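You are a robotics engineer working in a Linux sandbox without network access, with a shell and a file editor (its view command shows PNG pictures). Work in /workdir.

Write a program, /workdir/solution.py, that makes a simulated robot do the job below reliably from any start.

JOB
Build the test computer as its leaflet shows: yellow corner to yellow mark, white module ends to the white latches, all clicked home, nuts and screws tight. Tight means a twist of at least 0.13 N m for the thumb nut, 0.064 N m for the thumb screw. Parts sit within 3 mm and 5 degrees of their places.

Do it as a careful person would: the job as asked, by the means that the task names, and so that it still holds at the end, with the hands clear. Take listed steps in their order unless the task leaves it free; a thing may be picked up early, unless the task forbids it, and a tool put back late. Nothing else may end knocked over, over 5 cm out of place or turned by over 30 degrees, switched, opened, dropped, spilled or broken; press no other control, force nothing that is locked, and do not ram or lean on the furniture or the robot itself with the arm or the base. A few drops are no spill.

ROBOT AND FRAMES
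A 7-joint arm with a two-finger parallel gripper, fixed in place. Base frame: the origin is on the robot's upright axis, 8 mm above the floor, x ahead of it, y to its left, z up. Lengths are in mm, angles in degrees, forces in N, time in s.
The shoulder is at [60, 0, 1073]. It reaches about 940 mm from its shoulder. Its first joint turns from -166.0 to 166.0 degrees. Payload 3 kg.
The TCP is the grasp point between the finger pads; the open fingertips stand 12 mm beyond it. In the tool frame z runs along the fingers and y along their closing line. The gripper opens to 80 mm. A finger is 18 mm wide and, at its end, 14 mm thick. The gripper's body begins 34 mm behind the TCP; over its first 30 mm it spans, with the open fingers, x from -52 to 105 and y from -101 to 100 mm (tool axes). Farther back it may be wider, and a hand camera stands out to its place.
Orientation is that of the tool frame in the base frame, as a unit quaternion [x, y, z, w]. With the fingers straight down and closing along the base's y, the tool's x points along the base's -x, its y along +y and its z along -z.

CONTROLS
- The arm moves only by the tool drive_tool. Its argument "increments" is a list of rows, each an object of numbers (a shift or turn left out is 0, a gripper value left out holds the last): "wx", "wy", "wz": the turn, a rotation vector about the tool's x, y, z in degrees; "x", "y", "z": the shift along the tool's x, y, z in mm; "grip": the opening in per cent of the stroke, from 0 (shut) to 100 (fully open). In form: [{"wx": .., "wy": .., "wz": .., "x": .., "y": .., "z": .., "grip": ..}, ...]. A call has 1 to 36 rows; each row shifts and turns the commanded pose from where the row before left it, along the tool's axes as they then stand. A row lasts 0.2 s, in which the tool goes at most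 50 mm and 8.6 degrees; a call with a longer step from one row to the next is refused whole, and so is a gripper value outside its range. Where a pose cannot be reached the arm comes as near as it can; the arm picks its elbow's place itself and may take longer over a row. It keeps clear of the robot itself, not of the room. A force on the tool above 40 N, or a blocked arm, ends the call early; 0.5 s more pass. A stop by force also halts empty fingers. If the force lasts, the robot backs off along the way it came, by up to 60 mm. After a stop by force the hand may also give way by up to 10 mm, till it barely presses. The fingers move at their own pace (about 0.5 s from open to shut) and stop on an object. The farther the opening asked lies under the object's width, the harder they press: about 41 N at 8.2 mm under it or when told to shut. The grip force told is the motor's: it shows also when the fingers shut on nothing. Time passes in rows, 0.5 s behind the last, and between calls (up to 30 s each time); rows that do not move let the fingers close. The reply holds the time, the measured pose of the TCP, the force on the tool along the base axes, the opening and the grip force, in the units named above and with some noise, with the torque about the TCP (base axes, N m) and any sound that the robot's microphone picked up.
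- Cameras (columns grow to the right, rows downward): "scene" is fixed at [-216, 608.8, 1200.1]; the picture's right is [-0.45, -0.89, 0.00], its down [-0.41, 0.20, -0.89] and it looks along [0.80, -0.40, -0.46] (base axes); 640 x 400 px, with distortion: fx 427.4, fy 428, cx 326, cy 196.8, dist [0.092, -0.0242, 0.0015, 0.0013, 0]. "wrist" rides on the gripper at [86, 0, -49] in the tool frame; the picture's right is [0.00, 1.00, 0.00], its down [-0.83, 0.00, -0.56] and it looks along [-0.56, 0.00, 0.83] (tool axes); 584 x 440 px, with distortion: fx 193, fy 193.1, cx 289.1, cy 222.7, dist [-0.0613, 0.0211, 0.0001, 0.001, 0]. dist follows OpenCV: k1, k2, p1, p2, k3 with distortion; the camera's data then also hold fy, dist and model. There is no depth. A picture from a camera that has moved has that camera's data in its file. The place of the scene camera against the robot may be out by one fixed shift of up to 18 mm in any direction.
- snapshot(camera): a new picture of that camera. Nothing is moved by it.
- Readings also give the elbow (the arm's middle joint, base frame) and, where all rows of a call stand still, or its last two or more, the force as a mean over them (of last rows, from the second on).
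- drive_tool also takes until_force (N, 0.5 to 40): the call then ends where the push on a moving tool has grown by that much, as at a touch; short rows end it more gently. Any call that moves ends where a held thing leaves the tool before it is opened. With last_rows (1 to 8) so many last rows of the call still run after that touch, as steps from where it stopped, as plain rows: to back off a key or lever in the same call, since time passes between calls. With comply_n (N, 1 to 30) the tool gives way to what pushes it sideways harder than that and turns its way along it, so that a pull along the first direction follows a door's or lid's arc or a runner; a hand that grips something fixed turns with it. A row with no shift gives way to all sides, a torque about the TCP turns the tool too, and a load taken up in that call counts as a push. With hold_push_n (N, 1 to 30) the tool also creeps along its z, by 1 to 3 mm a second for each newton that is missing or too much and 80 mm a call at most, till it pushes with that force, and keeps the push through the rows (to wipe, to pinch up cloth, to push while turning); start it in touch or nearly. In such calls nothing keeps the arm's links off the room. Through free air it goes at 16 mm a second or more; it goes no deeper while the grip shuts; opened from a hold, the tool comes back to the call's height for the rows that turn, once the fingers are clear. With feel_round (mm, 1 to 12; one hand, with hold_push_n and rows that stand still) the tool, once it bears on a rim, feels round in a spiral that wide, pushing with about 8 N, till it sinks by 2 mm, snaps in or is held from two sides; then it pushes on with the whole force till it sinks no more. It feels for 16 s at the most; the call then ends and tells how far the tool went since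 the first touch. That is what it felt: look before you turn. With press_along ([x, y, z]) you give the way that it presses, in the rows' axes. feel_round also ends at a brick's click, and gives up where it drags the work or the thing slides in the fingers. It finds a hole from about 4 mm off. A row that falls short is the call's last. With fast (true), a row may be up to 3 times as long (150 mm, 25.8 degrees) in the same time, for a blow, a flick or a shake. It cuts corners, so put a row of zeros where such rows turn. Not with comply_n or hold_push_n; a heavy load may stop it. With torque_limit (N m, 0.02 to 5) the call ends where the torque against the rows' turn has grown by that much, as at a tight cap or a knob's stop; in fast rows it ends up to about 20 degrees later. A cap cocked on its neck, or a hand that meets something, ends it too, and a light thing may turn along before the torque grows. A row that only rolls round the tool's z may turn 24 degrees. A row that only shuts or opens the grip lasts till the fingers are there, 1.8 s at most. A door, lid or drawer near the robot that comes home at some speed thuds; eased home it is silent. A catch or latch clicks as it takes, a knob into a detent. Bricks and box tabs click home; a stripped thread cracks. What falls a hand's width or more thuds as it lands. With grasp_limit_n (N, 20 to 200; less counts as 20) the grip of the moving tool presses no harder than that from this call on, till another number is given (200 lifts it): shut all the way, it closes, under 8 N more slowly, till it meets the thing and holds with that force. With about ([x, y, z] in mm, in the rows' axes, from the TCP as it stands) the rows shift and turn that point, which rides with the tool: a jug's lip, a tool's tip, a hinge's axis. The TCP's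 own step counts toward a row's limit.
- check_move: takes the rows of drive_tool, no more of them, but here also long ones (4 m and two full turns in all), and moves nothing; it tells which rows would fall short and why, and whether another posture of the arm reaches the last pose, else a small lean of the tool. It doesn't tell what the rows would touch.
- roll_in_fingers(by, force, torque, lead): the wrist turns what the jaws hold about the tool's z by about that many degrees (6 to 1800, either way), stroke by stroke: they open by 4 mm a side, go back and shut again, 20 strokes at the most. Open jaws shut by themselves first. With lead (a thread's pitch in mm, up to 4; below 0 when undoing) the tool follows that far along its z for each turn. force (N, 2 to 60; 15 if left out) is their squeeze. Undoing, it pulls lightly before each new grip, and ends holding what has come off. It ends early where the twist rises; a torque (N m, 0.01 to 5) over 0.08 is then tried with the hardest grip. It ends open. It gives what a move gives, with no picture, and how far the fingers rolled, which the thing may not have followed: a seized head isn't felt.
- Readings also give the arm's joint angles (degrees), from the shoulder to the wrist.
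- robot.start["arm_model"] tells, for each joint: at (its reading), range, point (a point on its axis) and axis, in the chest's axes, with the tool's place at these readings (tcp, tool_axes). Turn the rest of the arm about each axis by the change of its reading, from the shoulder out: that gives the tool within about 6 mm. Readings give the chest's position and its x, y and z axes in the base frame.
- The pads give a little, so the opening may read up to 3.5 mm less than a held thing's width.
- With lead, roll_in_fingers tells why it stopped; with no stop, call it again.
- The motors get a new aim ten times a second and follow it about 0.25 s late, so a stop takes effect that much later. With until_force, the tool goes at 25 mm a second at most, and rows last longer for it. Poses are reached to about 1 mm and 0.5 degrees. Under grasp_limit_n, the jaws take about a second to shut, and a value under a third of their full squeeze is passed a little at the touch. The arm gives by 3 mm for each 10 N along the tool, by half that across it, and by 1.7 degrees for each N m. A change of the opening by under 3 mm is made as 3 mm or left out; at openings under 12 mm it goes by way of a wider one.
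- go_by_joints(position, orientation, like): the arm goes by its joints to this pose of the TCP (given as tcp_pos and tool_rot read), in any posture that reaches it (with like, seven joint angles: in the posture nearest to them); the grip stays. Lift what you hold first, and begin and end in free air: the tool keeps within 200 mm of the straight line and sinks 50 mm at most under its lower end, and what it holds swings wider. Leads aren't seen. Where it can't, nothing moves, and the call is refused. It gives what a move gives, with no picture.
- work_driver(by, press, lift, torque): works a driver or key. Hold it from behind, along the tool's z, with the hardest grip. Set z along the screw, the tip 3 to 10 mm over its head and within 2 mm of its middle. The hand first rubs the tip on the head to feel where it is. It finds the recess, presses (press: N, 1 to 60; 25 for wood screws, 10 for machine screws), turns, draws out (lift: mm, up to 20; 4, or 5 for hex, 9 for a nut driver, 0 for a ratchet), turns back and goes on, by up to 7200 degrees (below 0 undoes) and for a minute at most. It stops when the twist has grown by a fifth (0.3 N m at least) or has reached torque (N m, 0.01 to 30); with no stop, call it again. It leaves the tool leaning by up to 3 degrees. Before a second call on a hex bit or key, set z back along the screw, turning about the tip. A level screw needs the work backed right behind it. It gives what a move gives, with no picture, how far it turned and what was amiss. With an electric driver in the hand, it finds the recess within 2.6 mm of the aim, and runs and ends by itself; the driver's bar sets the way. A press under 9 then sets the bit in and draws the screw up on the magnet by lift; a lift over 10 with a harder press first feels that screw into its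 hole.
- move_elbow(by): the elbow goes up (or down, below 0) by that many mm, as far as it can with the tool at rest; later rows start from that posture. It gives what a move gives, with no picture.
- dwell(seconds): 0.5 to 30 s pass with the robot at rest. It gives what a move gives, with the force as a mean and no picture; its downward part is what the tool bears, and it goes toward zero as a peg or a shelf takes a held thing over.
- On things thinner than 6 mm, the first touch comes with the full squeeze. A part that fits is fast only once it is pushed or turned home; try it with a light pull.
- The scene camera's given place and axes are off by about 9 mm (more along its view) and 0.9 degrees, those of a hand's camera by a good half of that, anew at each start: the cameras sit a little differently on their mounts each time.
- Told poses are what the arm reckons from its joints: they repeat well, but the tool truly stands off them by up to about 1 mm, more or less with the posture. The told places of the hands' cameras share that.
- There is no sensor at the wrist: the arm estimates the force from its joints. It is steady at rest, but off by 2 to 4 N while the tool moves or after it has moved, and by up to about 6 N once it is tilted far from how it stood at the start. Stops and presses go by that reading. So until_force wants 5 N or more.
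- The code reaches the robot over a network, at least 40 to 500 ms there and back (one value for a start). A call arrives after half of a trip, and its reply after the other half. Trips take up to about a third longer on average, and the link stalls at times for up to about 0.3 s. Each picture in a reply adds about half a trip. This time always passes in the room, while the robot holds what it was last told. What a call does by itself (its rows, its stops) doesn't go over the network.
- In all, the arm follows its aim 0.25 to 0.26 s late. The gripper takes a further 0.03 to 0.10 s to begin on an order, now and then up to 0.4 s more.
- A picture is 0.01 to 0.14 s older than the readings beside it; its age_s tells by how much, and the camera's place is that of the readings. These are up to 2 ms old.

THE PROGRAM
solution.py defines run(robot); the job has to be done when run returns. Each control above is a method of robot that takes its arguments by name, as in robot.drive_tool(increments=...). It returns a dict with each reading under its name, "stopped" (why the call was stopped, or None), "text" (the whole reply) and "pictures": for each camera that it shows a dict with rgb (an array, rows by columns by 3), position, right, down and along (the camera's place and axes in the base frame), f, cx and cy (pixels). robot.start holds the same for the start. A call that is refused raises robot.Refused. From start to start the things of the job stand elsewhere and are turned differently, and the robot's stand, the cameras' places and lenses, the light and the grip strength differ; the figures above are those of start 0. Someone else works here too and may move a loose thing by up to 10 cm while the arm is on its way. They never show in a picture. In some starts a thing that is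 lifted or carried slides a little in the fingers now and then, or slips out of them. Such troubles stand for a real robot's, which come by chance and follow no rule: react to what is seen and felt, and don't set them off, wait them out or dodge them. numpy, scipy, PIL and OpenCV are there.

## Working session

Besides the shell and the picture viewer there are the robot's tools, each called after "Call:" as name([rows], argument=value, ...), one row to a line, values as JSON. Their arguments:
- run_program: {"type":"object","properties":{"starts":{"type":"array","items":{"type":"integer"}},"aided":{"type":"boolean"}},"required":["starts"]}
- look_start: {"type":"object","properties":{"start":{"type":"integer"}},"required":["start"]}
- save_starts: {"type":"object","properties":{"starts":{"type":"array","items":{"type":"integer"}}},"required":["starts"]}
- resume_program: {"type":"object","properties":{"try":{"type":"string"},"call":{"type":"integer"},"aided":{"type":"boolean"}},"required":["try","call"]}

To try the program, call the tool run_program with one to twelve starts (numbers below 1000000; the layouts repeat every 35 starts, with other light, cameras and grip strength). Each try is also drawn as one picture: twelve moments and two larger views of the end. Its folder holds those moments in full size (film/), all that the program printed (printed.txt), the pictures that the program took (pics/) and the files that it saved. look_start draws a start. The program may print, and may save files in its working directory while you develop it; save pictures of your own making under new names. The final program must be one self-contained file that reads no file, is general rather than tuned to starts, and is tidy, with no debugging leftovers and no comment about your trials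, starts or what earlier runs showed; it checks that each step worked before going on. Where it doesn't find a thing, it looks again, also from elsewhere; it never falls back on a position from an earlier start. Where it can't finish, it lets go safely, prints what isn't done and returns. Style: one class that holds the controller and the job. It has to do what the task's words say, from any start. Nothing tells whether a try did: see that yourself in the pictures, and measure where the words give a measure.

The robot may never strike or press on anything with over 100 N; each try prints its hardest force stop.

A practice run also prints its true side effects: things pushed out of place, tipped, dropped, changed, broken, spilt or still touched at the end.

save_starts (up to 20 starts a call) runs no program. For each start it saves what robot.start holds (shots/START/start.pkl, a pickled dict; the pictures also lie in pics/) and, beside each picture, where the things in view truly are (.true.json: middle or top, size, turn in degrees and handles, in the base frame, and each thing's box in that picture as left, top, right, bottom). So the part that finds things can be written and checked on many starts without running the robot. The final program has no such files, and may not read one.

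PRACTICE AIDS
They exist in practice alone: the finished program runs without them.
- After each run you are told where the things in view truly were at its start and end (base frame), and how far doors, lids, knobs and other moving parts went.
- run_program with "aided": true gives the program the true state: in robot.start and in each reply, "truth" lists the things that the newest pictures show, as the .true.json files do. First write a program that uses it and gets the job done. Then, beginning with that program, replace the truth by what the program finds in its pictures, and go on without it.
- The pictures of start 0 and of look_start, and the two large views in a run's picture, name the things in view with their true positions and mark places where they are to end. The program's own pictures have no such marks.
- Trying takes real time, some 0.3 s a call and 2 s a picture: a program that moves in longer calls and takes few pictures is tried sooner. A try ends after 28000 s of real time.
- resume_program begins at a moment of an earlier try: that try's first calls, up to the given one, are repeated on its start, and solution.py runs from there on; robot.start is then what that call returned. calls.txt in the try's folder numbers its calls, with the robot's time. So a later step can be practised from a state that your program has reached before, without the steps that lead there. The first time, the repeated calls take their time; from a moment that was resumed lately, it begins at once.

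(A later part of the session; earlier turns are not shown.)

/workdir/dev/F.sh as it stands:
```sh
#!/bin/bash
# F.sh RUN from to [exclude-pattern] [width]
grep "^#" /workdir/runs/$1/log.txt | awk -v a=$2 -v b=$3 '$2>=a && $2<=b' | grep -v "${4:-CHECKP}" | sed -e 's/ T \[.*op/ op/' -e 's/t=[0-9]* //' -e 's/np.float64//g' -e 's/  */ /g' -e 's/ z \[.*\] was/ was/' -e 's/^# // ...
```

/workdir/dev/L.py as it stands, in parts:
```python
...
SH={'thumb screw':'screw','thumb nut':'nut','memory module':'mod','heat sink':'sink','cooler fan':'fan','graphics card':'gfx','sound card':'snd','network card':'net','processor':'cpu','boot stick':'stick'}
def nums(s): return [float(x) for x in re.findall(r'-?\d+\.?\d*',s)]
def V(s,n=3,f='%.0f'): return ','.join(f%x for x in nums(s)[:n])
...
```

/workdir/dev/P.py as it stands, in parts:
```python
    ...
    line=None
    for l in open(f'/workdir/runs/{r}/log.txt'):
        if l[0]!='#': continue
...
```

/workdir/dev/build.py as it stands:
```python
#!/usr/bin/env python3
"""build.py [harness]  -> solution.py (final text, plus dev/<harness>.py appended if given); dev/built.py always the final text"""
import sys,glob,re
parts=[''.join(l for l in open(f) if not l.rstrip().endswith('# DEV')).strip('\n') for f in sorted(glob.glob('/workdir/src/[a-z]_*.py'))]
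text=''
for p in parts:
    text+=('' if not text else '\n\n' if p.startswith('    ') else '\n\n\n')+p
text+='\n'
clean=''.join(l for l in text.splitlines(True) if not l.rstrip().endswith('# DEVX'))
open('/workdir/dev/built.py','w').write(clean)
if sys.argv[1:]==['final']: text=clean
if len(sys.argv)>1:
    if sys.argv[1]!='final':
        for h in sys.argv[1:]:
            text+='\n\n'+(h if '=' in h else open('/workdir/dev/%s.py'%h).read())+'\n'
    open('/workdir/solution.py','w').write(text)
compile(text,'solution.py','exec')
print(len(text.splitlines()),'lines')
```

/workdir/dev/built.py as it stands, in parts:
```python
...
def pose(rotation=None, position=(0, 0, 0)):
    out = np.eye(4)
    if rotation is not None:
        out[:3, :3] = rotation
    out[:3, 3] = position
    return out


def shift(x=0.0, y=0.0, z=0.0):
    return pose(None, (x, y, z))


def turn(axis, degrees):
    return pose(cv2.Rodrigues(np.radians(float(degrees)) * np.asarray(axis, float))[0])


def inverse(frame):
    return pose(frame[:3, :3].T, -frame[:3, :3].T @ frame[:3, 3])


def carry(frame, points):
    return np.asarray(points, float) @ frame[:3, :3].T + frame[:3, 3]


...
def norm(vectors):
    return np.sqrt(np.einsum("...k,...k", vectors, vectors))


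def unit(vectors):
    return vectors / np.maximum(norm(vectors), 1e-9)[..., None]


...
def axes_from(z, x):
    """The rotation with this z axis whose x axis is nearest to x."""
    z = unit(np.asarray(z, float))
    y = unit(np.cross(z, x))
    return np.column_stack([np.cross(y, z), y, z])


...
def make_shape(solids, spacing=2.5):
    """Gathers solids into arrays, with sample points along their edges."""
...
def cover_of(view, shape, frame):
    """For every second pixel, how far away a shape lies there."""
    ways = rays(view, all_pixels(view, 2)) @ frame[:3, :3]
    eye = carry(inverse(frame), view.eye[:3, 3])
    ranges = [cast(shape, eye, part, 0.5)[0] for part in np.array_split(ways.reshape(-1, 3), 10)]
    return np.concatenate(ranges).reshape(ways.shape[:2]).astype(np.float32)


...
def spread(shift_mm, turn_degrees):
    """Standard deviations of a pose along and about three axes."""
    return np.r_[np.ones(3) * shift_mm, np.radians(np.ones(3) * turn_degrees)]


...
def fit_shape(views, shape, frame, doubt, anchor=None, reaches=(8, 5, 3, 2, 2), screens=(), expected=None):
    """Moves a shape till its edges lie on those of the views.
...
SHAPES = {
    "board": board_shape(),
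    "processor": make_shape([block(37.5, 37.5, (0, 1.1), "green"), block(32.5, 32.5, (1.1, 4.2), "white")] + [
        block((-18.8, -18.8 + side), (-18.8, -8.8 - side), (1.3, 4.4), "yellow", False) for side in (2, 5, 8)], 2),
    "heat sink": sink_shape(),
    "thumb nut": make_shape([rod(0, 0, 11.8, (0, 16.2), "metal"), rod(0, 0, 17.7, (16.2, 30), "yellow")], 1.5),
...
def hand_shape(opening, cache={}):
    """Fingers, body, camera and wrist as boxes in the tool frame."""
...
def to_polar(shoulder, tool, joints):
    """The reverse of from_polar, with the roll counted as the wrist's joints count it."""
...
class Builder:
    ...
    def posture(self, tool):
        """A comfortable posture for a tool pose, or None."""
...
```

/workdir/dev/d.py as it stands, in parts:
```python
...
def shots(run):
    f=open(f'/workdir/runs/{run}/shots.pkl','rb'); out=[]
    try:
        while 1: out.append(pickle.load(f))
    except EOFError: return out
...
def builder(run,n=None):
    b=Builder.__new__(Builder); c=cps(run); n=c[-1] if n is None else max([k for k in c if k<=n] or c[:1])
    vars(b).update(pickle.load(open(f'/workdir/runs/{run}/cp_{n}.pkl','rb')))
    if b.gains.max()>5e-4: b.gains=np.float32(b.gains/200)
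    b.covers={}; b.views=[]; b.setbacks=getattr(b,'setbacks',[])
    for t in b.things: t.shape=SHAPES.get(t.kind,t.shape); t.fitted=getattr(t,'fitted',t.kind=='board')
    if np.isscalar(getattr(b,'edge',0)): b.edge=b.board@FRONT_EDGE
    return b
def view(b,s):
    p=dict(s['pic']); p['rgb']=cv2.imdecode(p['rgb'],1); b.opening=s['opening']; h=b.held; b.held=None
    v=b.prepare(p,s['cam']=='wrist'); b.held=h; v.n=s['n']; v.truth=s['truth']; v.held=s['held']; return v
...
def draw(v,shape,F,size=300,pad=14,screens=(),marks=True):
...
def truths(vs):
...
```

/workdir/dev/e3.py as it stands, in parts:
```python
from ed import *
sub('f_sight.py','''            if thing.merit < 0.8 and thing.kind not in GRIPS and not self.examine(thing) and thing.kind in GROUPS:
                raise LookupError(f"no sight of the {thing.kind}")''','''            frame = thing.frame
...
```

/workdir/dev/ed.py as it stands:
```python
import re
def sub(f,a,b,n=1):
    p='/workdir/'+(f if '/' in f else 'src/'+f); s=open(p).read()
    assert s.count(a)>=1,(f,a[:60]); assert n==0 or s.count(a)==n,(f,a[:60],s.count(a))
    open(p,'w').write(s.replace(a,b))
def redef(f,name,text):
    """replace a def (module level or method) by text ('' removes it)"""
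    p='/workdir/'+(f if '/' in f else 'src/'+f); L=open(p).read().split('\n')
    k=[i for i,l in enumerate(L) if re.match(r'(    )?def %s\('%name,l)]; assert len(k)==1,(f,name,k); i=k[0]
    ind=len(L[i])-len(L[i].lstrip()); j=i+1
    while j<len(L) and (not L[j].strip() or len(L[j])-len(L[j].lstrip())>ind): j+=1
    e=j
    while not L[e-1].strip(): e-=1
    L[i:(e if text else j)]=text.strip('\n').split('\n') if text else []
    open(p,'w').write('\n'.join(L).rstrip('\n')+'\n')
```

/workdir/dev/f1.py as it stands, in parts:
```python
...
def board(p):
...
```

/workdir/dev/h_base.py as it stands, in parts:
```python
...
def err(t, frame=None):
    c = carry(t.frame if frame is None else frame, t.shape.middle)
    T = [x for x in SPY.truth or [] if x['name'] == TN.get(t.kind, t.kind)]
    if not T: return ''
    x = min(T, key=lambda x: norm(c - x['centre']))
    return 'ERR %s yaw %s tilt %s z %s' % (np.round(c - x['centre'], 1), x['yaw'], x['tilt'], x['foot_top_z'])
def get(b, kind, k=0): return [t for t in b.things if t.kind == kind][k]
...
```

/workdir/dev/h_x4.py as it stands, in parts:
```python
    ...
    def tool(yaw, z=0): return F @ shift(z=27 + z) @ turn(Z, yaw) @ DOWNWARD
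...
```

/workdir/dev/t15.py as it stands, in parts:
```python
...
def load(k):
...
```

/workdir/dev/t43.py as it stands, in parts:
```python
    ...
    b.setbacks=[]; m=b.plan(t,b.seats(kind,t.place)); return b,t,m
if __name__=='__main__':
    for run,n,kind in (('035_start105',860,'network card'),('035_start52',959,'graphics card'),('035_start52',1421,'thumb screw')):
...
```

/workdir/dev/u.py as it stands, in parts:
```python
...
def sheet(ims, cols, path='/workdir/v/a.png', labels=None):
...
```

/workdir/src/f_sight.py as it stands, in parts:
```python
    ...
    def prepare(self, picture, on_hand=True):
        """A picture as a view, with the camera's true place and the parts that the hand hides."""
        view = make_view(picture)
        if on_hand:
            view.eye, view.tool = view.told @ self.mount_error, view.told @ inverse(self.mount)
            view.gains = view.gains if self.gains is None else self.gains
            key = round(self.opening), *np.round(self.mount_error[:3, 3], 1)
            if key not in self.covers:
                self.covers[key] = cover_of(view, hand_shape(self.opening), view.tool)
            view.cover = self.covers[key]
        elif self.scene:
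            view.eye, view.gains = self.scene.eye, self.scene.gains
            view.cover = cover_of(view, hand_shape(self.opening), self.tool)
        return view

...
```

```bash
cd /workdir; dev/F.sh 035_start65 1290 1385 "CHECKP" 130 | awk 'NR<26'; cd dev; export OMP_NUM_THREADS=1 OPENBLAS_NUM_THREADS=1; cat ih.py
```

```text
1291 touch [ 0.3 -0.1 4.8] ypr [ 0.1 -0. -0.1] F [0.47, -1.67, 3.74] op 12.6 {}
1292 eased [ 0.3 -0.1 4.8] ypr [ 0.1 -0. -0.1] F [1.3, -0.23, -1.19] op 12.6 {}
1299 rolled 0.085 [ 0.6 0.3 -1.1] ypr [ -63. -0.6 -179.7] F [-0.48, -0.51, 0.42] op 22.1 {'fingers rolled': 900.0, 'strokes': 7}
1301 rolled 0.085 [ 0.5 -0.2 -0. ] ypr [-62.1 0.5 180. ] F [0.02, -0.89, 0.78] op 21.8 {'fingers rolled': 900.0, 'strokes': 7}
1303 rolled 0.085 [ 0.5 -0.2 0.3] ypr [-50.8 -0.1 179.8] F [1.23, -1.63, 0.47] opped': 'the twist at the wrist rose to the torque 
1305 rolled 0.11 [0.4 0.6 0.3] ypr [-88.3 0. 179.9] F [-0.67, -0.97, 1.57] opped': 'the twist at the wrist rose to the torque aske
1315 INSPECT thumb screw 0.77 [-0.1 -0.4 -0.9] ypr [ 0. -0.2 -0.6] ERR [ 0.3 -0.3 0.5] yaw -14.0 tilt 0 z [834.0, 859.0]
1325 close boot stick 1.36 [ 323.3 -137.5 -17.3] ypr [-171. 0. 0.]
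1325 PLAN boot stick fit 51 [ 0. 0. 40.] ypr [ 0. 0. 180.] -> [ 55. -100. 3.] ypr [-0. 0. 0.]
1328 hover boot stick 1.38 1.36 [0.5 0.7 0.6] ERR [ 0.7 0.2 -1. ] yaw -23.0 tilt 0 z [752.0, 797.0]
1330 closed 8.8 want 8.4 36.8 [0.4, -0.6, 1.8]
1333 in hand boot stick 8.8 True [(0.19, '0.1 0.1 0.0d'), (0.26, '0.0 5.8 -10.8d')] ERR [ 3.3 -1.6 -6.9] yaw -23.0 tilt 0 was ERR 
1336 in hand boot stick 8.8 False [(0.33, '-0.2 -0.2 -0.2d'), (0.35, '-0.1 -0.6 -0.2d')] ERR [-1.7 1.1 -7.1] yaw 147.0 tilt 11 was
1336 base 0.39 [ 0.7 -0.02 0.25]
1339 in hand boot stick 8.8 False [(0.28, '0.1 0.1 0.1d'), (0.31, '0.2 -0.7 0.7d')] ERR [-0.7 1.2 -6.9] yaw 146.0 tilt 11 was ERR 
1339 base 0.37 [0.94 0.04 0.03]
1344 touch [-0.4 -0.1 3.6] ypr [-0.2 0. -0. ] F [-3.86, -2.31, 8.38] op 8.8 {}
1345 press [-0.4 -0.2 3.5] ypr [-0.4 -0.2 0.1] F [-2.15, -2.95, 16.0] op 8.8 {}
1346 press [-0.6 -0.1 3.4] ypr [-0.4 -0.1 0.3] F [-1.06, -2.05, 20.68] op 8.8 {}
1347 press [-1. -0.1 2.8] ypr [-0.3 -0.3 0.3] F [1.19, -3.34, 25.58] op 8.8 {}
1348 press [-1.4 -0. 2.5] ypr [-0.2 -0.3 0.4] F [-1.88, -0.98, 30.83] op 8.8 {}
1349 press [-2.3 0.1 2. ] ypr [-0.3 -0.2 0.6] F [-2.64, -0.12, 35.77] op 8.8 {}
1350 eased [-2.6 -0.3 2. ] ypr [-0.2 0.1 0.1] F [0.71, -0.44, 2.46] op 8.8 {}
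1352 in hand boot stick 8.8 False [(0.32, '-0.1 -0.1 -0.1d'), (0.33, '0.1 -0.3 -0.4d')] ERR [-1.7 1.5 -8.3] yaw 146.0 tilt 14 was 
1352 base 0.38 [0.53 0.39 0.09]
from d import *
ims=[];L=[]
for a in sys.argv[1:]:
    r,ns=a.split(':'); S={s['n']:s for s in shots(r)}
    for n in map(int,ns.split(',')):
        b=builder(r,n); n=min(S,key=lambda k:abs(k-n)); v=view(b,S[n])
        if v.held: kind,g=v.held; ims.append(draw(v,SHAPES[kind],(v.tool if S[n]['cam']=='wrist' else view(b,S[n-1]).tool)@g,330,pad=25))
        else: ims.append(cv2.resize(rgb(v),(330,249),interpolation=cv2.INTER_AREA))
        L.append(r[9:]+':%d'%n)
sheet(ims,min(4,len(ims)),labels=L)
```

```bash
cd /workdir/dev; export OMP_NUM_THREADS=1 OPENBLAS_NUM_THREADS=1; python3 ih.py 035_start52:1725,1728 035_start65:1333,1336 035_start60:1150,1153,1156 035_start62:1212
```

```text
(no output)
```

View /workdir/v/a.png

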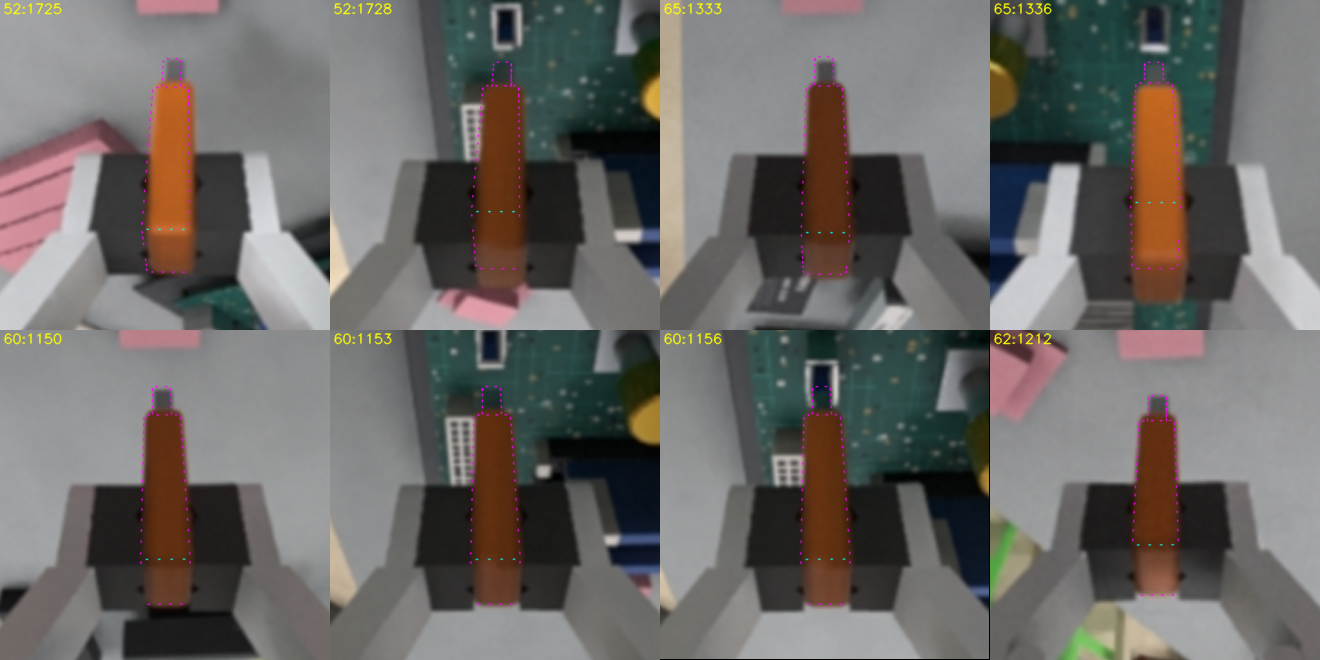

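```bash
cd /workdir/dev; export OMP_NUM_THREADS=1 OPENBLAS_NUM_THREADS=1; cat > e4.py <<'E'
from ed import *
sub('f_sight.py','''                self.covers[key] = cover_of(view, hand_shape(self.opening), view.tool)
''','''                ahead = [solid for solid in hand_shape(self.opening).solids if solid.high[0] < 60]
                self.covers[key] = cover_of(view, make_shape(ahead), view.tool)
''')
E
python3 e4.py; cd ..; python3 dev/build.py h_base h_full; cd dev
cat > t44.py <<'E'
from d import *
# collect carries
out=[]
for p in sorted(glob.glob('/workdir/runs/03[0245]_*')):
    r=p.split('/')[-1]; b=builder(r,0); S=shots(r); cur=None
    for k,s in enumerate(S):
        if not s['held']: cur=None; continue
        if s['cam']!='wrist': cur['seq'][-1]['scene']=s; continue
        kind,g=s['held']
        if cur is None: cur=dict(run=r,kind=kind,g0=g,seq=[]); out.append(cur)
        pic=s['pic']; told=pose(Rotation.from_matrix(np.column_stack([pic[n] for n in ('right','down','along')])).as_matrix(),pic['position']); tool=told@inverse(b.mount)
        c=carry(tool@cur['g0'],SHAPES[kind].middle)
        T=[x for x in s['truth'] or [] if x['name']=={'memory module':'long memory module'}.get(kind,kind)]
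        x=min(T,key=lambda x:norm(c-x['centre'])) if T else None
        d=(x['centre']-c)@tool[:3,:3] if x and norm(x['centre']-c)<30 else np.full(3,np.nan)
        cur['seq'].append(dict(s=s,d=d,tool=tool,tilt=x and x['tilt']))
pickle.dump(out,open('carries.pkl','wb'))
print(len(out),sum(len(c['seq']) for c in out))
for c in out:
    D=np.array([e['d'] for e in c['seq'][:3]])
    if np.nanmax(norm(D[:,[0,2]]),initial=0)>2.2: print(c['run'],c['seq'][0]['s']['n'],c['kind'],' '.join('%.1f,%.1f,%.1f'%tuple(d) for d in D),'down',np.round(-c['seq'][0]['tool'][2,:3],1))
E
python3 t44.py
```

```text
2239 lines
451 1261
030_start1 115 heat sink 0.2,0.2,0.2 -0.4,-0.0,4.9 -0.1,-0.1,5.4 down [-0. -0.  1.]
030_start1 524 cooler fan 0.1,-0.2,3.3 1.0,0.2,2.8 0.5,-0.1,3.7 down [0. 0. 1.]
030_start1 767 sound card -0.3,0.2,0.7 0.9,0.5,3.6 1.3,0.4,3.7 down [-0.   0.1  1. ]
030_start1 903 graphics card -0.8,0.5,2.8 -0.4,0.9,3.8 down [-0.3 -0.1  1. ]
030_start2 605 memory module 0.6,0.2,-1.3 0.8,0.3,2.2 0.1,0.4,2.4 down [0. 0. 1.]
030_start2 1023 sound card 0.2,-0.2,-0.8 -0.3,0.6,2.4 down [-0.1  0.1  1. ]
030_start23 148 heat sink -1.3,0.7,-4.9 -0.9,0.1,-4.6 -1.9,0.1,-5.0 down [0. 0. 1.]
030_start23 300 heat sink -3.1,-0.1,-5.8 -3.7,-0.0,-5.3 down [ 0.3 -0.1  0.9]
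030_start4 416 thumb nut 0.1,0.2,0.1 -1.7,-0.1,0.9 -1.9,-0.3,1.4 down [-0.8  0.   0.6]
030_start8 1189 thumb screw 8.7,-1.3,-1.5 8.8,-1.1,-1.3 down [0. 0. 1.]
034_start36 610 memory module -1.0,2.7,0.4 -0.5,1.7,2.0 0.1,2.0,2.4 down [-0.  0.  1.]
034_start36 911 graphics card -1.9,0.9,1.7 1.4,0.8,2.4 down [-0.  -0.1  1. ]
034_start36 1047 graphics card -1.3,0.1,-1.7 1.0,1.4,6.7 1.2,1.9,6.5 down [0. 1. 0.]
034_start37 1162 thumb screw -3.1,3.3,0.5 -4.1,3.2,0.2 down [0.2 0.  1. ]
034_start38 903 graphics card -0.5,-1.2,2.2 -0.6,-1.1,2.9 down [-0.   0.1  1. ]
034_start39 311 thumb nut -0.2,1.6,-0.0 1.4,-0.0,3.3 down [-0.2  0.   1. ]
034_start39 737 graphics card -0.1,-1.2,12.2 0.8,-0.9,11.9 1.2,-1.3,12.1 down [ 0. -0.  1.]
034_start40 872 sound card -0.8,-0.8,2.7 0.1,-0.4,2.6 -0.5,0.2,1.9 down [0.1 1.  0. ]
034_start44 189 thumb nut 0.9,0.8,-1.8 0.4,-0.0,-1.8 1.3,-0.5,-2.0 down [-0.7  0.   0.7]
034_start44 907 network card 0.7,-0.7,-1.7 2.2,0.9,-1.9 down [-0.2  0.1  1. ]
034_start44 1075 thumb screw -0.2,0.4,-2.2 -0.8,-0.2,-2.6 down [0. 0. 1.]
034_start44 1162 thumb screw -10.3,1.8,1.4 -9.7,1.8,1.8 down [0.2 0.  1. ]
035_start105 1316 thumb screw -2.5,-3.8,-0.3 -2.2,-3.8,-0.0 down [0. 0. 1.]
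035_start45 315 thumb nut -2.1,0.2,0.6 -1.3,0.4,0.6 down [0.4 0.  0.9]
035_start45 784 network card 0.1,-0.3,0.5 -0.1,0.1,2.3 0.1,0.2,2.1 down [-0.   0.1  1. ]
035_start45 1185 thumb screw 4.5,-2.5,-7.1 4.7,-1.8,-6.5 down [-0. -0.  1.]
035_start52 903 graphics card 0.8,1.5,2.6 1.9,1.2,2.1 down [-0. -0.  1.]
035_start58 124 heat sink 2.1,-0.3,-0.3 0.1,-0.9,2.3 down [-0.5  0.1  0.9]
035_start65 1223 thumb screw -6.7,2.4,0.2 -6.8,1.8,-0.7 down [-0. -0.  1.]
```

```bash
cd /workdir/dev; export OMP_NUM_THREADS=1 OPENBLAS_NUM_THREADS=1; cat > t45.py <<'E'
from d import *
from multiprocessing import Pool
C=pickle.load(open('carries.pkl','rb'))
def fit(views,shape,taken,down0,mount,ydoubt,swing):
    tool, ray = views[0].tool, unit(mount[:3, 3]); expected=tool@taken
    frame, score = fit_shape(views, shape, expected, spread((0.6, ydoubt, 0.6), (0.1 if ydoubt<0.2 else 0.5, 0.8, 0.1)), anchor=tool, reaches=(4, 2.5, 1.5))
    down = min((unit(way * (1, 0, 1) + 0.1 * Z) for way in (down0, -tool[2, :3])), key=lambda way: abs(way @ ray))
    slides = (0, 3, 6, -3) if abs(down @ ray) < 0.85 else (0,)
    anchor, loose = tool @ pose(axes_from(down, np.cross(Y, down))), spread((0.6, ydoubt, len(slides)), (0.1 if ydoubt<0.2 else 0.5, swing or 0.8, 0.1))
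    guesses = [anchor @ shift(z=slide) @ turn(Y, sw) @ inverse(anchor) @ expected for slide in slides for sw in ((0, -6, 6) if swing else (0,))]
    other, better = max((fit_shape(views, shape, guess, loose, anchor, (5, 3, 2, 1.5), expected=expected) for guess in guesses), key=lambda fit: fit[1])
    return score,better*(len(slides)>1),inverse(tool)@frame,inverse(tool)@other
def work(k):
    c=C[k]; b=builder(c['run'],0); e=c['seq'][1]; R={}
    vs=[view(b,e['s'])]
    if 'scene' in e: b.tool=vs[0].tool; vs.append(view(b,e['scene']))
    down0=-c['seq'][0]['tool'][2,:3]; sl=np.random.default_rng(k).uniform(2,5)
    for name,(yd,sw) in dict(V0=(0.1,6),V1=(0.7,6),V2=(0.7,0)).items():
        for pos in (0,1): R[name,pos]=fit(vs,SHAPES[c['kind']],shift(*-down0*sl*pos)@c['g0'],down0,b.mount,yd,sw)
    return k,R
K=[k for k,c in enumerate(C) if len(c['seq'])>2 and np.nanmax(norm(np.array([e['d'] for e in c['seq'][:3]])[:,[0,2]]),initial=0)<2.0]
with Pool(2) as p: out=p.map(work,K,8)
pickle.dump(out,open('t45.pkl','wb'))
E
time python3 t45.py; cat > t46.py <<'E'
from d import *
C=pickle.load(open('carries.pkl','rb')); out=pickle.load(open('t45.pkl','rb'))
for kind in ('processor','heat sink','thumb nut','cooler fan','memory module','card','thumb screw','boot stick'):
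    O=[(k,R) for k,R in out if kind in C[k]['kind']]; print(kind,len(O))
    for name in sorted({n for n,_ in O[0][1]}):
        s='  '+name+' score %.2f'%np.median([R[name,0][0] for k,R in O])
        for proof in (1.1,1.2,1.4):
            s+=' | %.1f:'%proof
            for pos in (0,1):
                E=[]
                for k,R in O:
                    sc,be,f,o=R[name,pos]; g=o if be>proof*(sc+0.02) else f
                    E.append((inverse(C[k]['g0'])@g)[:3,3])
                E=np.array(E); s+=' lat%2d z%2d'%((norm(E[:,:2])>1.5).sum(),(abs(E[:,2])>2).sum())
        print(s)
E
python3 t46.py
```

```text
processor 24
  V0 score 0.34 | 1.1: lat 0 z 0 lat 0 z 0 | 1.2: lat 0 z 0 lat 0 z 0 | 1.4: lat 0 z 0 lat 0 z 1
  V1 score 0.36 | 1.1: lat 0 z 0 lat 0 z 0 | 1.2: lat 0 z 0 lat 0 z 0 | 1.4: lat 0 z 0 lat 0 z 0
  V2 score 0.36 | 1.1: lat 0 z 0 lat 0 z 0 | 1.2: lat 0 z 0 lat 0 z 0 | 1.4: lat 0 z 0 lat 0 z 0
heat sink 22
  V0 score 0.51 | 1.1: lat 0 z 0 lat 0 z 1 | 1.2: lat 0 z 0 lat 0 z 1 | 1.4: lat 0 z 0 lat 0 z 1
  V1 score 0.55 | 1.1: lat 0 z 0 lat 0 z 0 | 1.2: lat 0 z 0 lat 0 z 0 | 1.4: lat 0 z 0 lat 0 z 0
  V2 score 0.55 | 1.1: lat 0 z 0 lat 0 z 0 | 1.2: lat 0 z 0 lat 0 z 0 | 1.4: lat 0 z 0 lat 0 z 0
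thumb nut 42
  V0 score 0.43 | 1.1: lat 6 z 0 lat14 z 1 | 1.2: lat 4 z 0 lat19 z 1 | 1.4: lat 1 z 0 lat29 z 1
  V1 score 0.47 | 1.1: lat 7 z 0 lat14 z 1 | 1.2: lat 1 z 0 lat19 z 1 | 1.4: lat 0 z 0 lat32 z 1
  V2 score 0.47 | 1.1: lat 0 z 0 lat30 z 2 | 1.2: lat 0 z 0 lat30 z 1 | 1.4: lat 0 z 0 lat30 z 1
cooler fan 21
  V0 score 0.35 | 1.1: lat 0 z 0 lat 0 z 0 | 1.2: lat 0 z 0 lat 0 z 0 | 1.4: lat 0 z 0 lat 0 z 1
  V1 score 0.39 | 1.1: lat 0 z 0 lat 1 z 1 | 1.2: lat 0 z 0 lat 1 z 1 | 1.4: lat 0 z 0 lat 1 z 1
  V2 score 0.39 | 1.1: lat 0 z 0 lat 0 z 0 | 1.2: lat 0 z 0 lat 0 z 0 | 1.4: lat 0 z 0 lat 0 z 0
memory module 80
  V0 score 0.55 | 1.1: lat 0 z 1 lat 0 z28 | 1.2: lat 0 z 0 lat 0 z49 | 1.4: lat 0 z 0 lat 0 z59
  V1 score 0.57 | 1.1: lat 0 z 0 lat 1 z28 | 1.2: lat 0 z 0 lat 1 z48 | 1.4: lat 0 z 0 lat 1 z61
  V2 score 0.57 | 1.1: lat 0 z 0 lat 1 z29 | 1.2: lat 0 z 0 lat 1 z48 | 1.4: lat 0 z 0 lat 1 z61
card 48
  V0 score 0.48 | 1.1: lat 0 z 0 lat18 z 3 | 1.2: lat 0 z 0 lat18 z 8 | 1.4: lat 0 z 0 lat18 z12
  V1 score 0.51 | 1.1: lat 0 z 0 lat10 z 3 | 1.2: lat 0 z 0 lat10 z 7 | 1.4: lat 0 z 0 lat12 z13
  V2 score 0.51 | 1.1: lat 0 z 0 lat12 z 2 | 1.2: lat 0 z 0 lat12 z 7 | 1.4: lat 0 z 0 lat13 z13
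thumb screw 39
  V0 score 0.32 | 1.1: lat 1 z 0 lat39 z 0 | 1.2: lat 1 z 0 lat39 z 0 | 1.4: lat 0 z 0 lat39 z 0
  V1 score 0.34 | 1.1: lat 3 z 0 lat38 z 0 | 1.2: lat 3 z 0 lat39 z 0 | 1.4: lat 0 z 0 lat39 z 0
  V2 score 0.34 | 1.1: lat 0 z 0 lat39 z 0 | 1.2: lat 0 z 0 lat39 z 0 | 1.4: lat 0 z 0 lat39 z 0
boot stick 13
  V0 score 0.42 | 1.1: lat 1 z 2 lat13 z 1 | 1.2: lat 0 z 2 lat11 z 3 | 1.4: lat 0 z 2 lat10 z 4
  V1 score 0.47 | 1.1: lat 2 z 1 lat13 z 1 | 1.2: lat 0 z 1 lat11 z 3 | 1.4: lat 0 z 0 lat 9 z 4
  V2 score 0.47 | 1.1: lat 0 z 1 lat 1 z 2 | 1.2: lat 0 z 1 lat 1 z 3 | 1.4: lat 0 z 0 lat 1 z 7
real	2m3.638s
user	3m49.476s
sys	0m1.550s
```

```bash
cd /workdir/dev; export OMP_NUM_THREADS=1 OPENBLAS_NUM_THREADS=1; cat > t47.py <<'E'
from d import *
C=pickle.load(open('carries.pkl','rb')); out=pickle.load(open('t45.pkl','rb'))
for r in sorted({c['run'] for c in C})[9:]:
    O=[(k,R) for k,R in out if C[k]['run']==r]
    if len(O)>8: print(r,' '.join('%s%.1f'%(C[k]['kind'].split()[-1][:2],(carry(R['V2',0][2],SHAPES[C[k]['kind']].middle)-carry(C[k]['g0'],SHAPES[C[k]['kind']].middle))[1]) for k,R in O))
E
python3 t47.py; python3 L.py 035_start45 985 1400
```

```text
034_start36 pr0.3 si0.5 nu0.3 fa0.3 mo0.3 mo0.2 mo0.1 ca0.5 ca0.6 sc0.5 sc0.6
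034_start37 pr0.0 si0.1 nu0.1 nu-0.1 fa0.3 mo0.1 mo0.0 mo0.1 mo0.1 ca0.3 ca0.6 ca-0.2 sc0.1 sc0.0 sc-0.1 st0.1
034_start38 pr-0.1 si-0.1 nu0.1 nu-0.1 fa-0.1 mo-0.1 mo-0.2 mo-0.2 mo-0.1 ca-0.0 ca-0.0 ca-0.3 sc0.1 sc0.0 sc-0.2 st-0.1
034_start39 pr0.3 si0.2 nu0.2 nu0.1 fa0.2 mo0.2 mo0.4 mo0.2 mo0.5 ca0.1
034_start40 pr0.1 si0.2 nu0.1 nu0.1 fa0.2 mo-0.0 mo-0.1 mo-0.3 mo-0.2 ca-0.1 ca0.2 sc0.1 sc0.3 sc-0.2 st0.1
034_start44 pr0.4 si0.5 nu0.5 fa0.6 mo0.5 mo0.2 mo0.2 mo0.3 ca0.2 ca0.3 ca0.4 sc0.2 sc0.6 sc0.2 st0.5
034_start56 pr0.3 si0.3 nu-0.1 nu0.4 fa0.3 mo0.1 mo0.5 mo0.1 mo0.2 ca0.2 ca0.0 ca0.3 sc0.2
035_start105 pr-0.1 si-0.0 nu0.6 nu-0.1 fa-0.1 mo0.0 mo-0.1 mo0.0 mo0.1 ca-0.1 ca-0.3 ca-0.3 sc-0.1 sc0.0 sc-0.2 st0.1
035_start45 pr-0.0 si0.1 nu0.1 nu-0.1 fa0.0 mo-0.2 mo0.0 mo-0.0 mo0.1 ca-0.2 ca0.2 sc0.1 sc-0.1
035_start52 pr0.8 si0.9 nu0.8 nu1.0 fa0.8 mo1.0 mo1.1 mo1.0 mo1.1 ca0.5 ca0.6 ca0.8 sc0.6 sc-0.2 sc-0.1 st0.8
035_start60 pr0.4 si0.4 nu0.4 nu0.4 fa0.5 mo0.2 mo0.5 mo0.5 mo0.3 ca0.2 ca0.5 ca0.4 sc0.4 sc0.5 sc0.3 st0.4 st0.4
035_start62 pr0.1 si0.0 nu0.2 nu0.1 fa-0.0 mo0.1 mo0.1 mo-0.1 mo0.1 ca-0.1 ca-0.1 ca-0.1 sc-0.2 sc0.2 sc0.1 st-0.0
035_start65 pr0.5 si0.6 nu0.7 nu0.8 fa0.6 mo0.2 mo0.3 mo0.3 mo0.3 ca0.3 ca0.4 ca0.4 sc0.4 sc0.5 sc0.6 st0.6 st0.5
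cp985
994:screw1.04@-199,-25,-17 FIT100(-9,0,21;180,46,180)->-138,135 h1.23 c12.7/13.5 1001:! row 5: the held thing left the tool[pick, glide, drive] cp1003
1012:screw1.0@-247,182,-15 MOVE122(-6,0,19;0,90,0)->-228,179 h1.44 c12.7/13.8 cp1033
1042:screw0.95@-230,182,-11 FIT72(-9,0,22;180,41,180)->-138,135 h1.55 c12.7/13.5 1062:p2e(0.1,-0.4,4.6) r r T T I0.65(-0.0,-0.2,-1.3)z-0.0 cp1086
1095:screw1.14@-281,-124,-15 MOVE160(-8,0,17;0,76,0)->-213,179 h1.02 c12.7/13.8 cp1115
1124:screw1.17@-213,178,-16 FIT72(-9,0,22;180,41,180)->-98,135 h1.61 c12.7/13.5 1144:p2e(0.1,-0.1,4.6) r r T T I0.6(-0.0,-0.1,-1.0)z-0.0 cp1168
1177:screw0.61@-215,-24,-11 MOVE378(-9,0,18;-145,-58,-40)->-310,173 h0.71 c12.7/17.0 1185:SLID3.2,-4.4,-3.5 1190:ERR-3.5,0.6,-5.1 cp1198
1207:screw0.63@-278,183,-12 1207:GIVE UP Traceback (most recent call last): 1209:END [[], [], [], [], [], [], [('screw', (-58.0, 135.0, 64.7))], [('stick', (55.0, -100.0, 3.0))]]
```

```bash
cd /workdir/dev; export OMP_NUM_THREADS=1 OPENBLAS_NUM_THREADS=1; cat > cv.py <<'E'
"""cv.py kind RUN:n ... : the three close views ending at call n, around the logged pose"""
from d import *
import re
def logged(r,n):
    for l in open(f'/workdir/runs/{r}/log.txt'):
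        if l.startswith(f'# {n} ') and ' close ' in l:
            v=[float(x) for x in re.findall(r'-?\d+\.?\d*',l[l.index('['):])]; return pose(Rotation.from_euler('ZYX',v[3:],degrees=True).as_matrix(),v[:3])
def closeups(r,n):
    b=builder(r,n); S=[s for s in shots(r) if n-8<s['n']<=n]; return b,[view(b,s) for s in S],b.board@logged(r,n)
if __name__=='__main__':
    kind=sys.argv[1]; ims=[];L=[]
    for a in sys.argv[2:]:
        r,n=a.split(':'); b,vs,F=closeups(r,int(n)); c=carry(F,SHAPES[kind].middle)
        T=min((t for t in truths(vs) if t['name'].endswith(kind)),key=lambda t:norm(c-t['centre'])); print(a,np.round(carry(inverse(b.board),T['centre'])),T['yaw'],T['tilt'],T['foot_top_z'],np.round(c-T['centre']))
        for v in vs: ims.append(draw(v,SHAPES[kind],F,170,pad=12)); L.append(r[9:]+':%d'%v.n)
    sheet(ims,min(9,len(ims)),labels=L)
E
for a in 034_start37:1162 034_start44:1162 035_start105:1316 035_start65:1223; do python3 L.py ${a%:*} $((${a#*:}-25)) $((${a#*:}+30)) screw | cut -c1-200; done
```

```text
1154:screw1.42@-174,47,-15 MOVE310(-8,1,21;66,-53,109)->363,33 h1.06 c12.8/18.4 1162:ERR-4.4,-1.5,-0.6 1165:SLID4.7,1.3,1.3 cp1173
1183:screw1.24@361,25,-18 MOVE156(-6,0,19;180,-90,0)->363,33 h0.9 c12.8/13.8 1191:SLID-0.8,-0.1,-0.6
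1154:screw1.27@-190,83,-15 MOVE311(-8,1,15;73,-34,100)->352,-125 h1.15 c12.7/25.4 1162:SLID-9.0,5.0,1.8 1165:ERR8.1,-5.6,2.8 cp1172
1182:screw1.42@341,-137,-15 FIT137(-9,0,21;180,46,180)->-58,135 h1.67 c12.7/13.5
1299:screw1.36@-218,82,-15 1308:screw1.33@-219,82,-15 MOVE310(-6,-0,19;-90,-55,-90)->-202,69 h1.72 c12.7/18.4 1316:ERR1.4,4.3,-0.3 1319:SLID0.5,4.3,2.2 cp1327
1336:screw1.47@-195,60,-16 MOVE168(-6,0,19;180,-90,0)->-232,-141 h1.39 c12.7/13.8 1344:SLID-0.9,0.1,0.4
1215:screw1.28@-315,-40,-15 MOVE297(-6,-1,14;90,-35,90)->-197,-32 h1.31 c12.6/25.4 1223:SLID-1.1,-7.3,3.0 1226:SLID-6.5,-3.6,-0.3 cp1234
1243:screw1.25@-194,-16,-14 MOVE148(-6,0,19;180,-90,0)->-197,-32 h0.71 c12.6/13.8
```

```bash
cd /workdir/dev; export OMP_NUM_THREADS=1 OPENBLAS_NUM_THREADS=1; python3 cv.py "thumb screw" 035_start45:994 035_start45:1177 035_start45:1207 035_start45:1042 035_start52:1408 035_start52:1417
```

```text
035_start45:994 [-211.  -25.  -15.] 30.0 90 [745.0, 765.0] [ 0.  1. -1.]
035_start45:1177 [-230.  -23.   -9.] 76.0 180 [748.0, 773.0] [ 2. -4. -7.]
035_start45:1207 [-292.  186.   -9.] -59.0 180 [748.0, 773.0] [ 1. -3. -9.]
035_start45:1042 [-240.  183.  -15.] 30.0 90 [746.0, 765.0] [ 1. -1. -5.]
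035_start52:1408 [-442.    7.  -15.] -51.0 90 [740.0, 755.0] [-9. -9.  1.]
035_start52:1417 [-442.    7.  -15.] -51.0 90 [740.0, 755.0] [0. 0. 1.]
```

View /workdir/v/a.png

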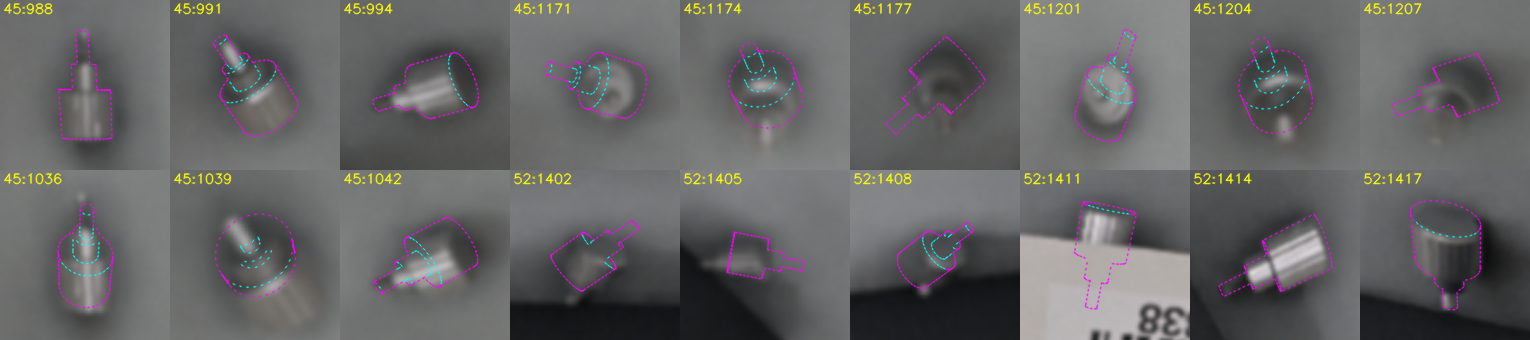

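```bash
cd /workdir/dev; export OMP_NUM_THREADS=1 OPENBLAS_NUM_THREADS=1; cat > t48.py <<'E'
from d import *
import re
def js(r):
    J={}
    for l in open(f'/workdir/runs/{r}/log.txt'):
        m=re.search(r"'joint angles': (\[[^\]]*\])",l)
        if m and l[0]!='#': J[int(l.split()[0])]=np.array(eval(m.group(1)))
    return J
r='035_start65'; b=builder(r,354); J=js(r)
for s in shots(r):
    if 150<s['n']<365 and s['cam']=='wrist':
        pic=s['pic']; told=pose(Rotation.from_matrix(np.column_stack([pic[n] for n in ('right','down','along')])).as_matrix(),pic['position']); tool=told@inverse(b.mount)
        p=b.posture(tool); j=J[max(k for k in J if k<s['n'])]
        if abs(j[2])>35 and s['n']>320: print(s['n'],np.round(to_polar(b.shoulder,tool,j)),np.round(j),p and (np.round(p.joints),round(p.strain)))
for p in sorted(glob.glob('/workdir/runs/03[45]_*')):
    J=np.array(list(js(p.split('/')[-1]).values())); print(p[-8:],'j4max',J[:,3].max(),(J[:,3]>155).sum(),'swivel',(np.abs(np.sin(np.radians(J[:,1]))*np.sin(np.radians(J[:,2])))>0.4).sum(),end=' | ')
E
python3 t48.py; echo; grep -c "was blocked" ../runs/03[0-5]_*/log.txt | grep -v ":0"; grep -c "SHORT" ../runs/03[45]_*/log.txt | grep -v ":0"; python3 -c "
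from d import *
print(builder('035_start65',0).limits.tolist())"
```

```text
352 [ 43. 376. 863.   2. -20. -35.] [-55.  14.  79. 159. -94.   5.  37.] (array([  63.,    5.,  -37.,  155., -104.,  -10.,   54.]), 46)
359 [ 41. 387. 858.  -0.   0.  24.] [-54.  12.  89. 157. -30.  26.  45.] (array([ 44.,  -1.,  -2., 159.,  -0.,  22.,  24.]), 22)
363 [ 43. 375. 863.   2. -20. -35.] [-38.   6.  63. 158. -96.  -2.  42.] (array([  38.,    4.,  -13.,  155., -104.,   -8.,   54.]), 47)
_start36 j4max 162.8 1 swivel 1 | _start37 j4max 159.4 26 swivel 16 | _start38 j4max 163.5 6 swivel 22 | _start39 j4max 156.7 1 swivel 5 | _start40 j4max 163.7 24 swivel 5 | _start42 j4max 164.1 2 swivel 3 | _start44 j4max 166.5 24 swivel 24 | _start56 j4max 166.0 60 swivel 223 | start105 j4max 160.6 3 swivel 9 | _start45 j4max 164.5 4 swivel 6 | _start49 j4max 165.4 5 swivel 2 | _start52 j4max 154.0 0 swivel 18 | _start58 j4max 166.5 3 swivel 5 | _start60 j4max 164.0 6 swivel 3 | _start62 j4max 156.3 1 swivel 11 | _start65 j4max 172.4 102 swivel 37 | _start74 j4max 171.1 3 swivel 2 | 
../runs/030_start21/log.txt:4
../runs/035_start65/log.txt:2
../runs/034_start56/log.txt:1
../runs/035_start65/log.txt:2
[[-164.0, 164.0], [-99.0, 99.0], [-164.0, 164.0], [6.0, 174.0], [-164.0, 164.0], [-33.0, 179.0], [-209.0, 119.0]]
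```

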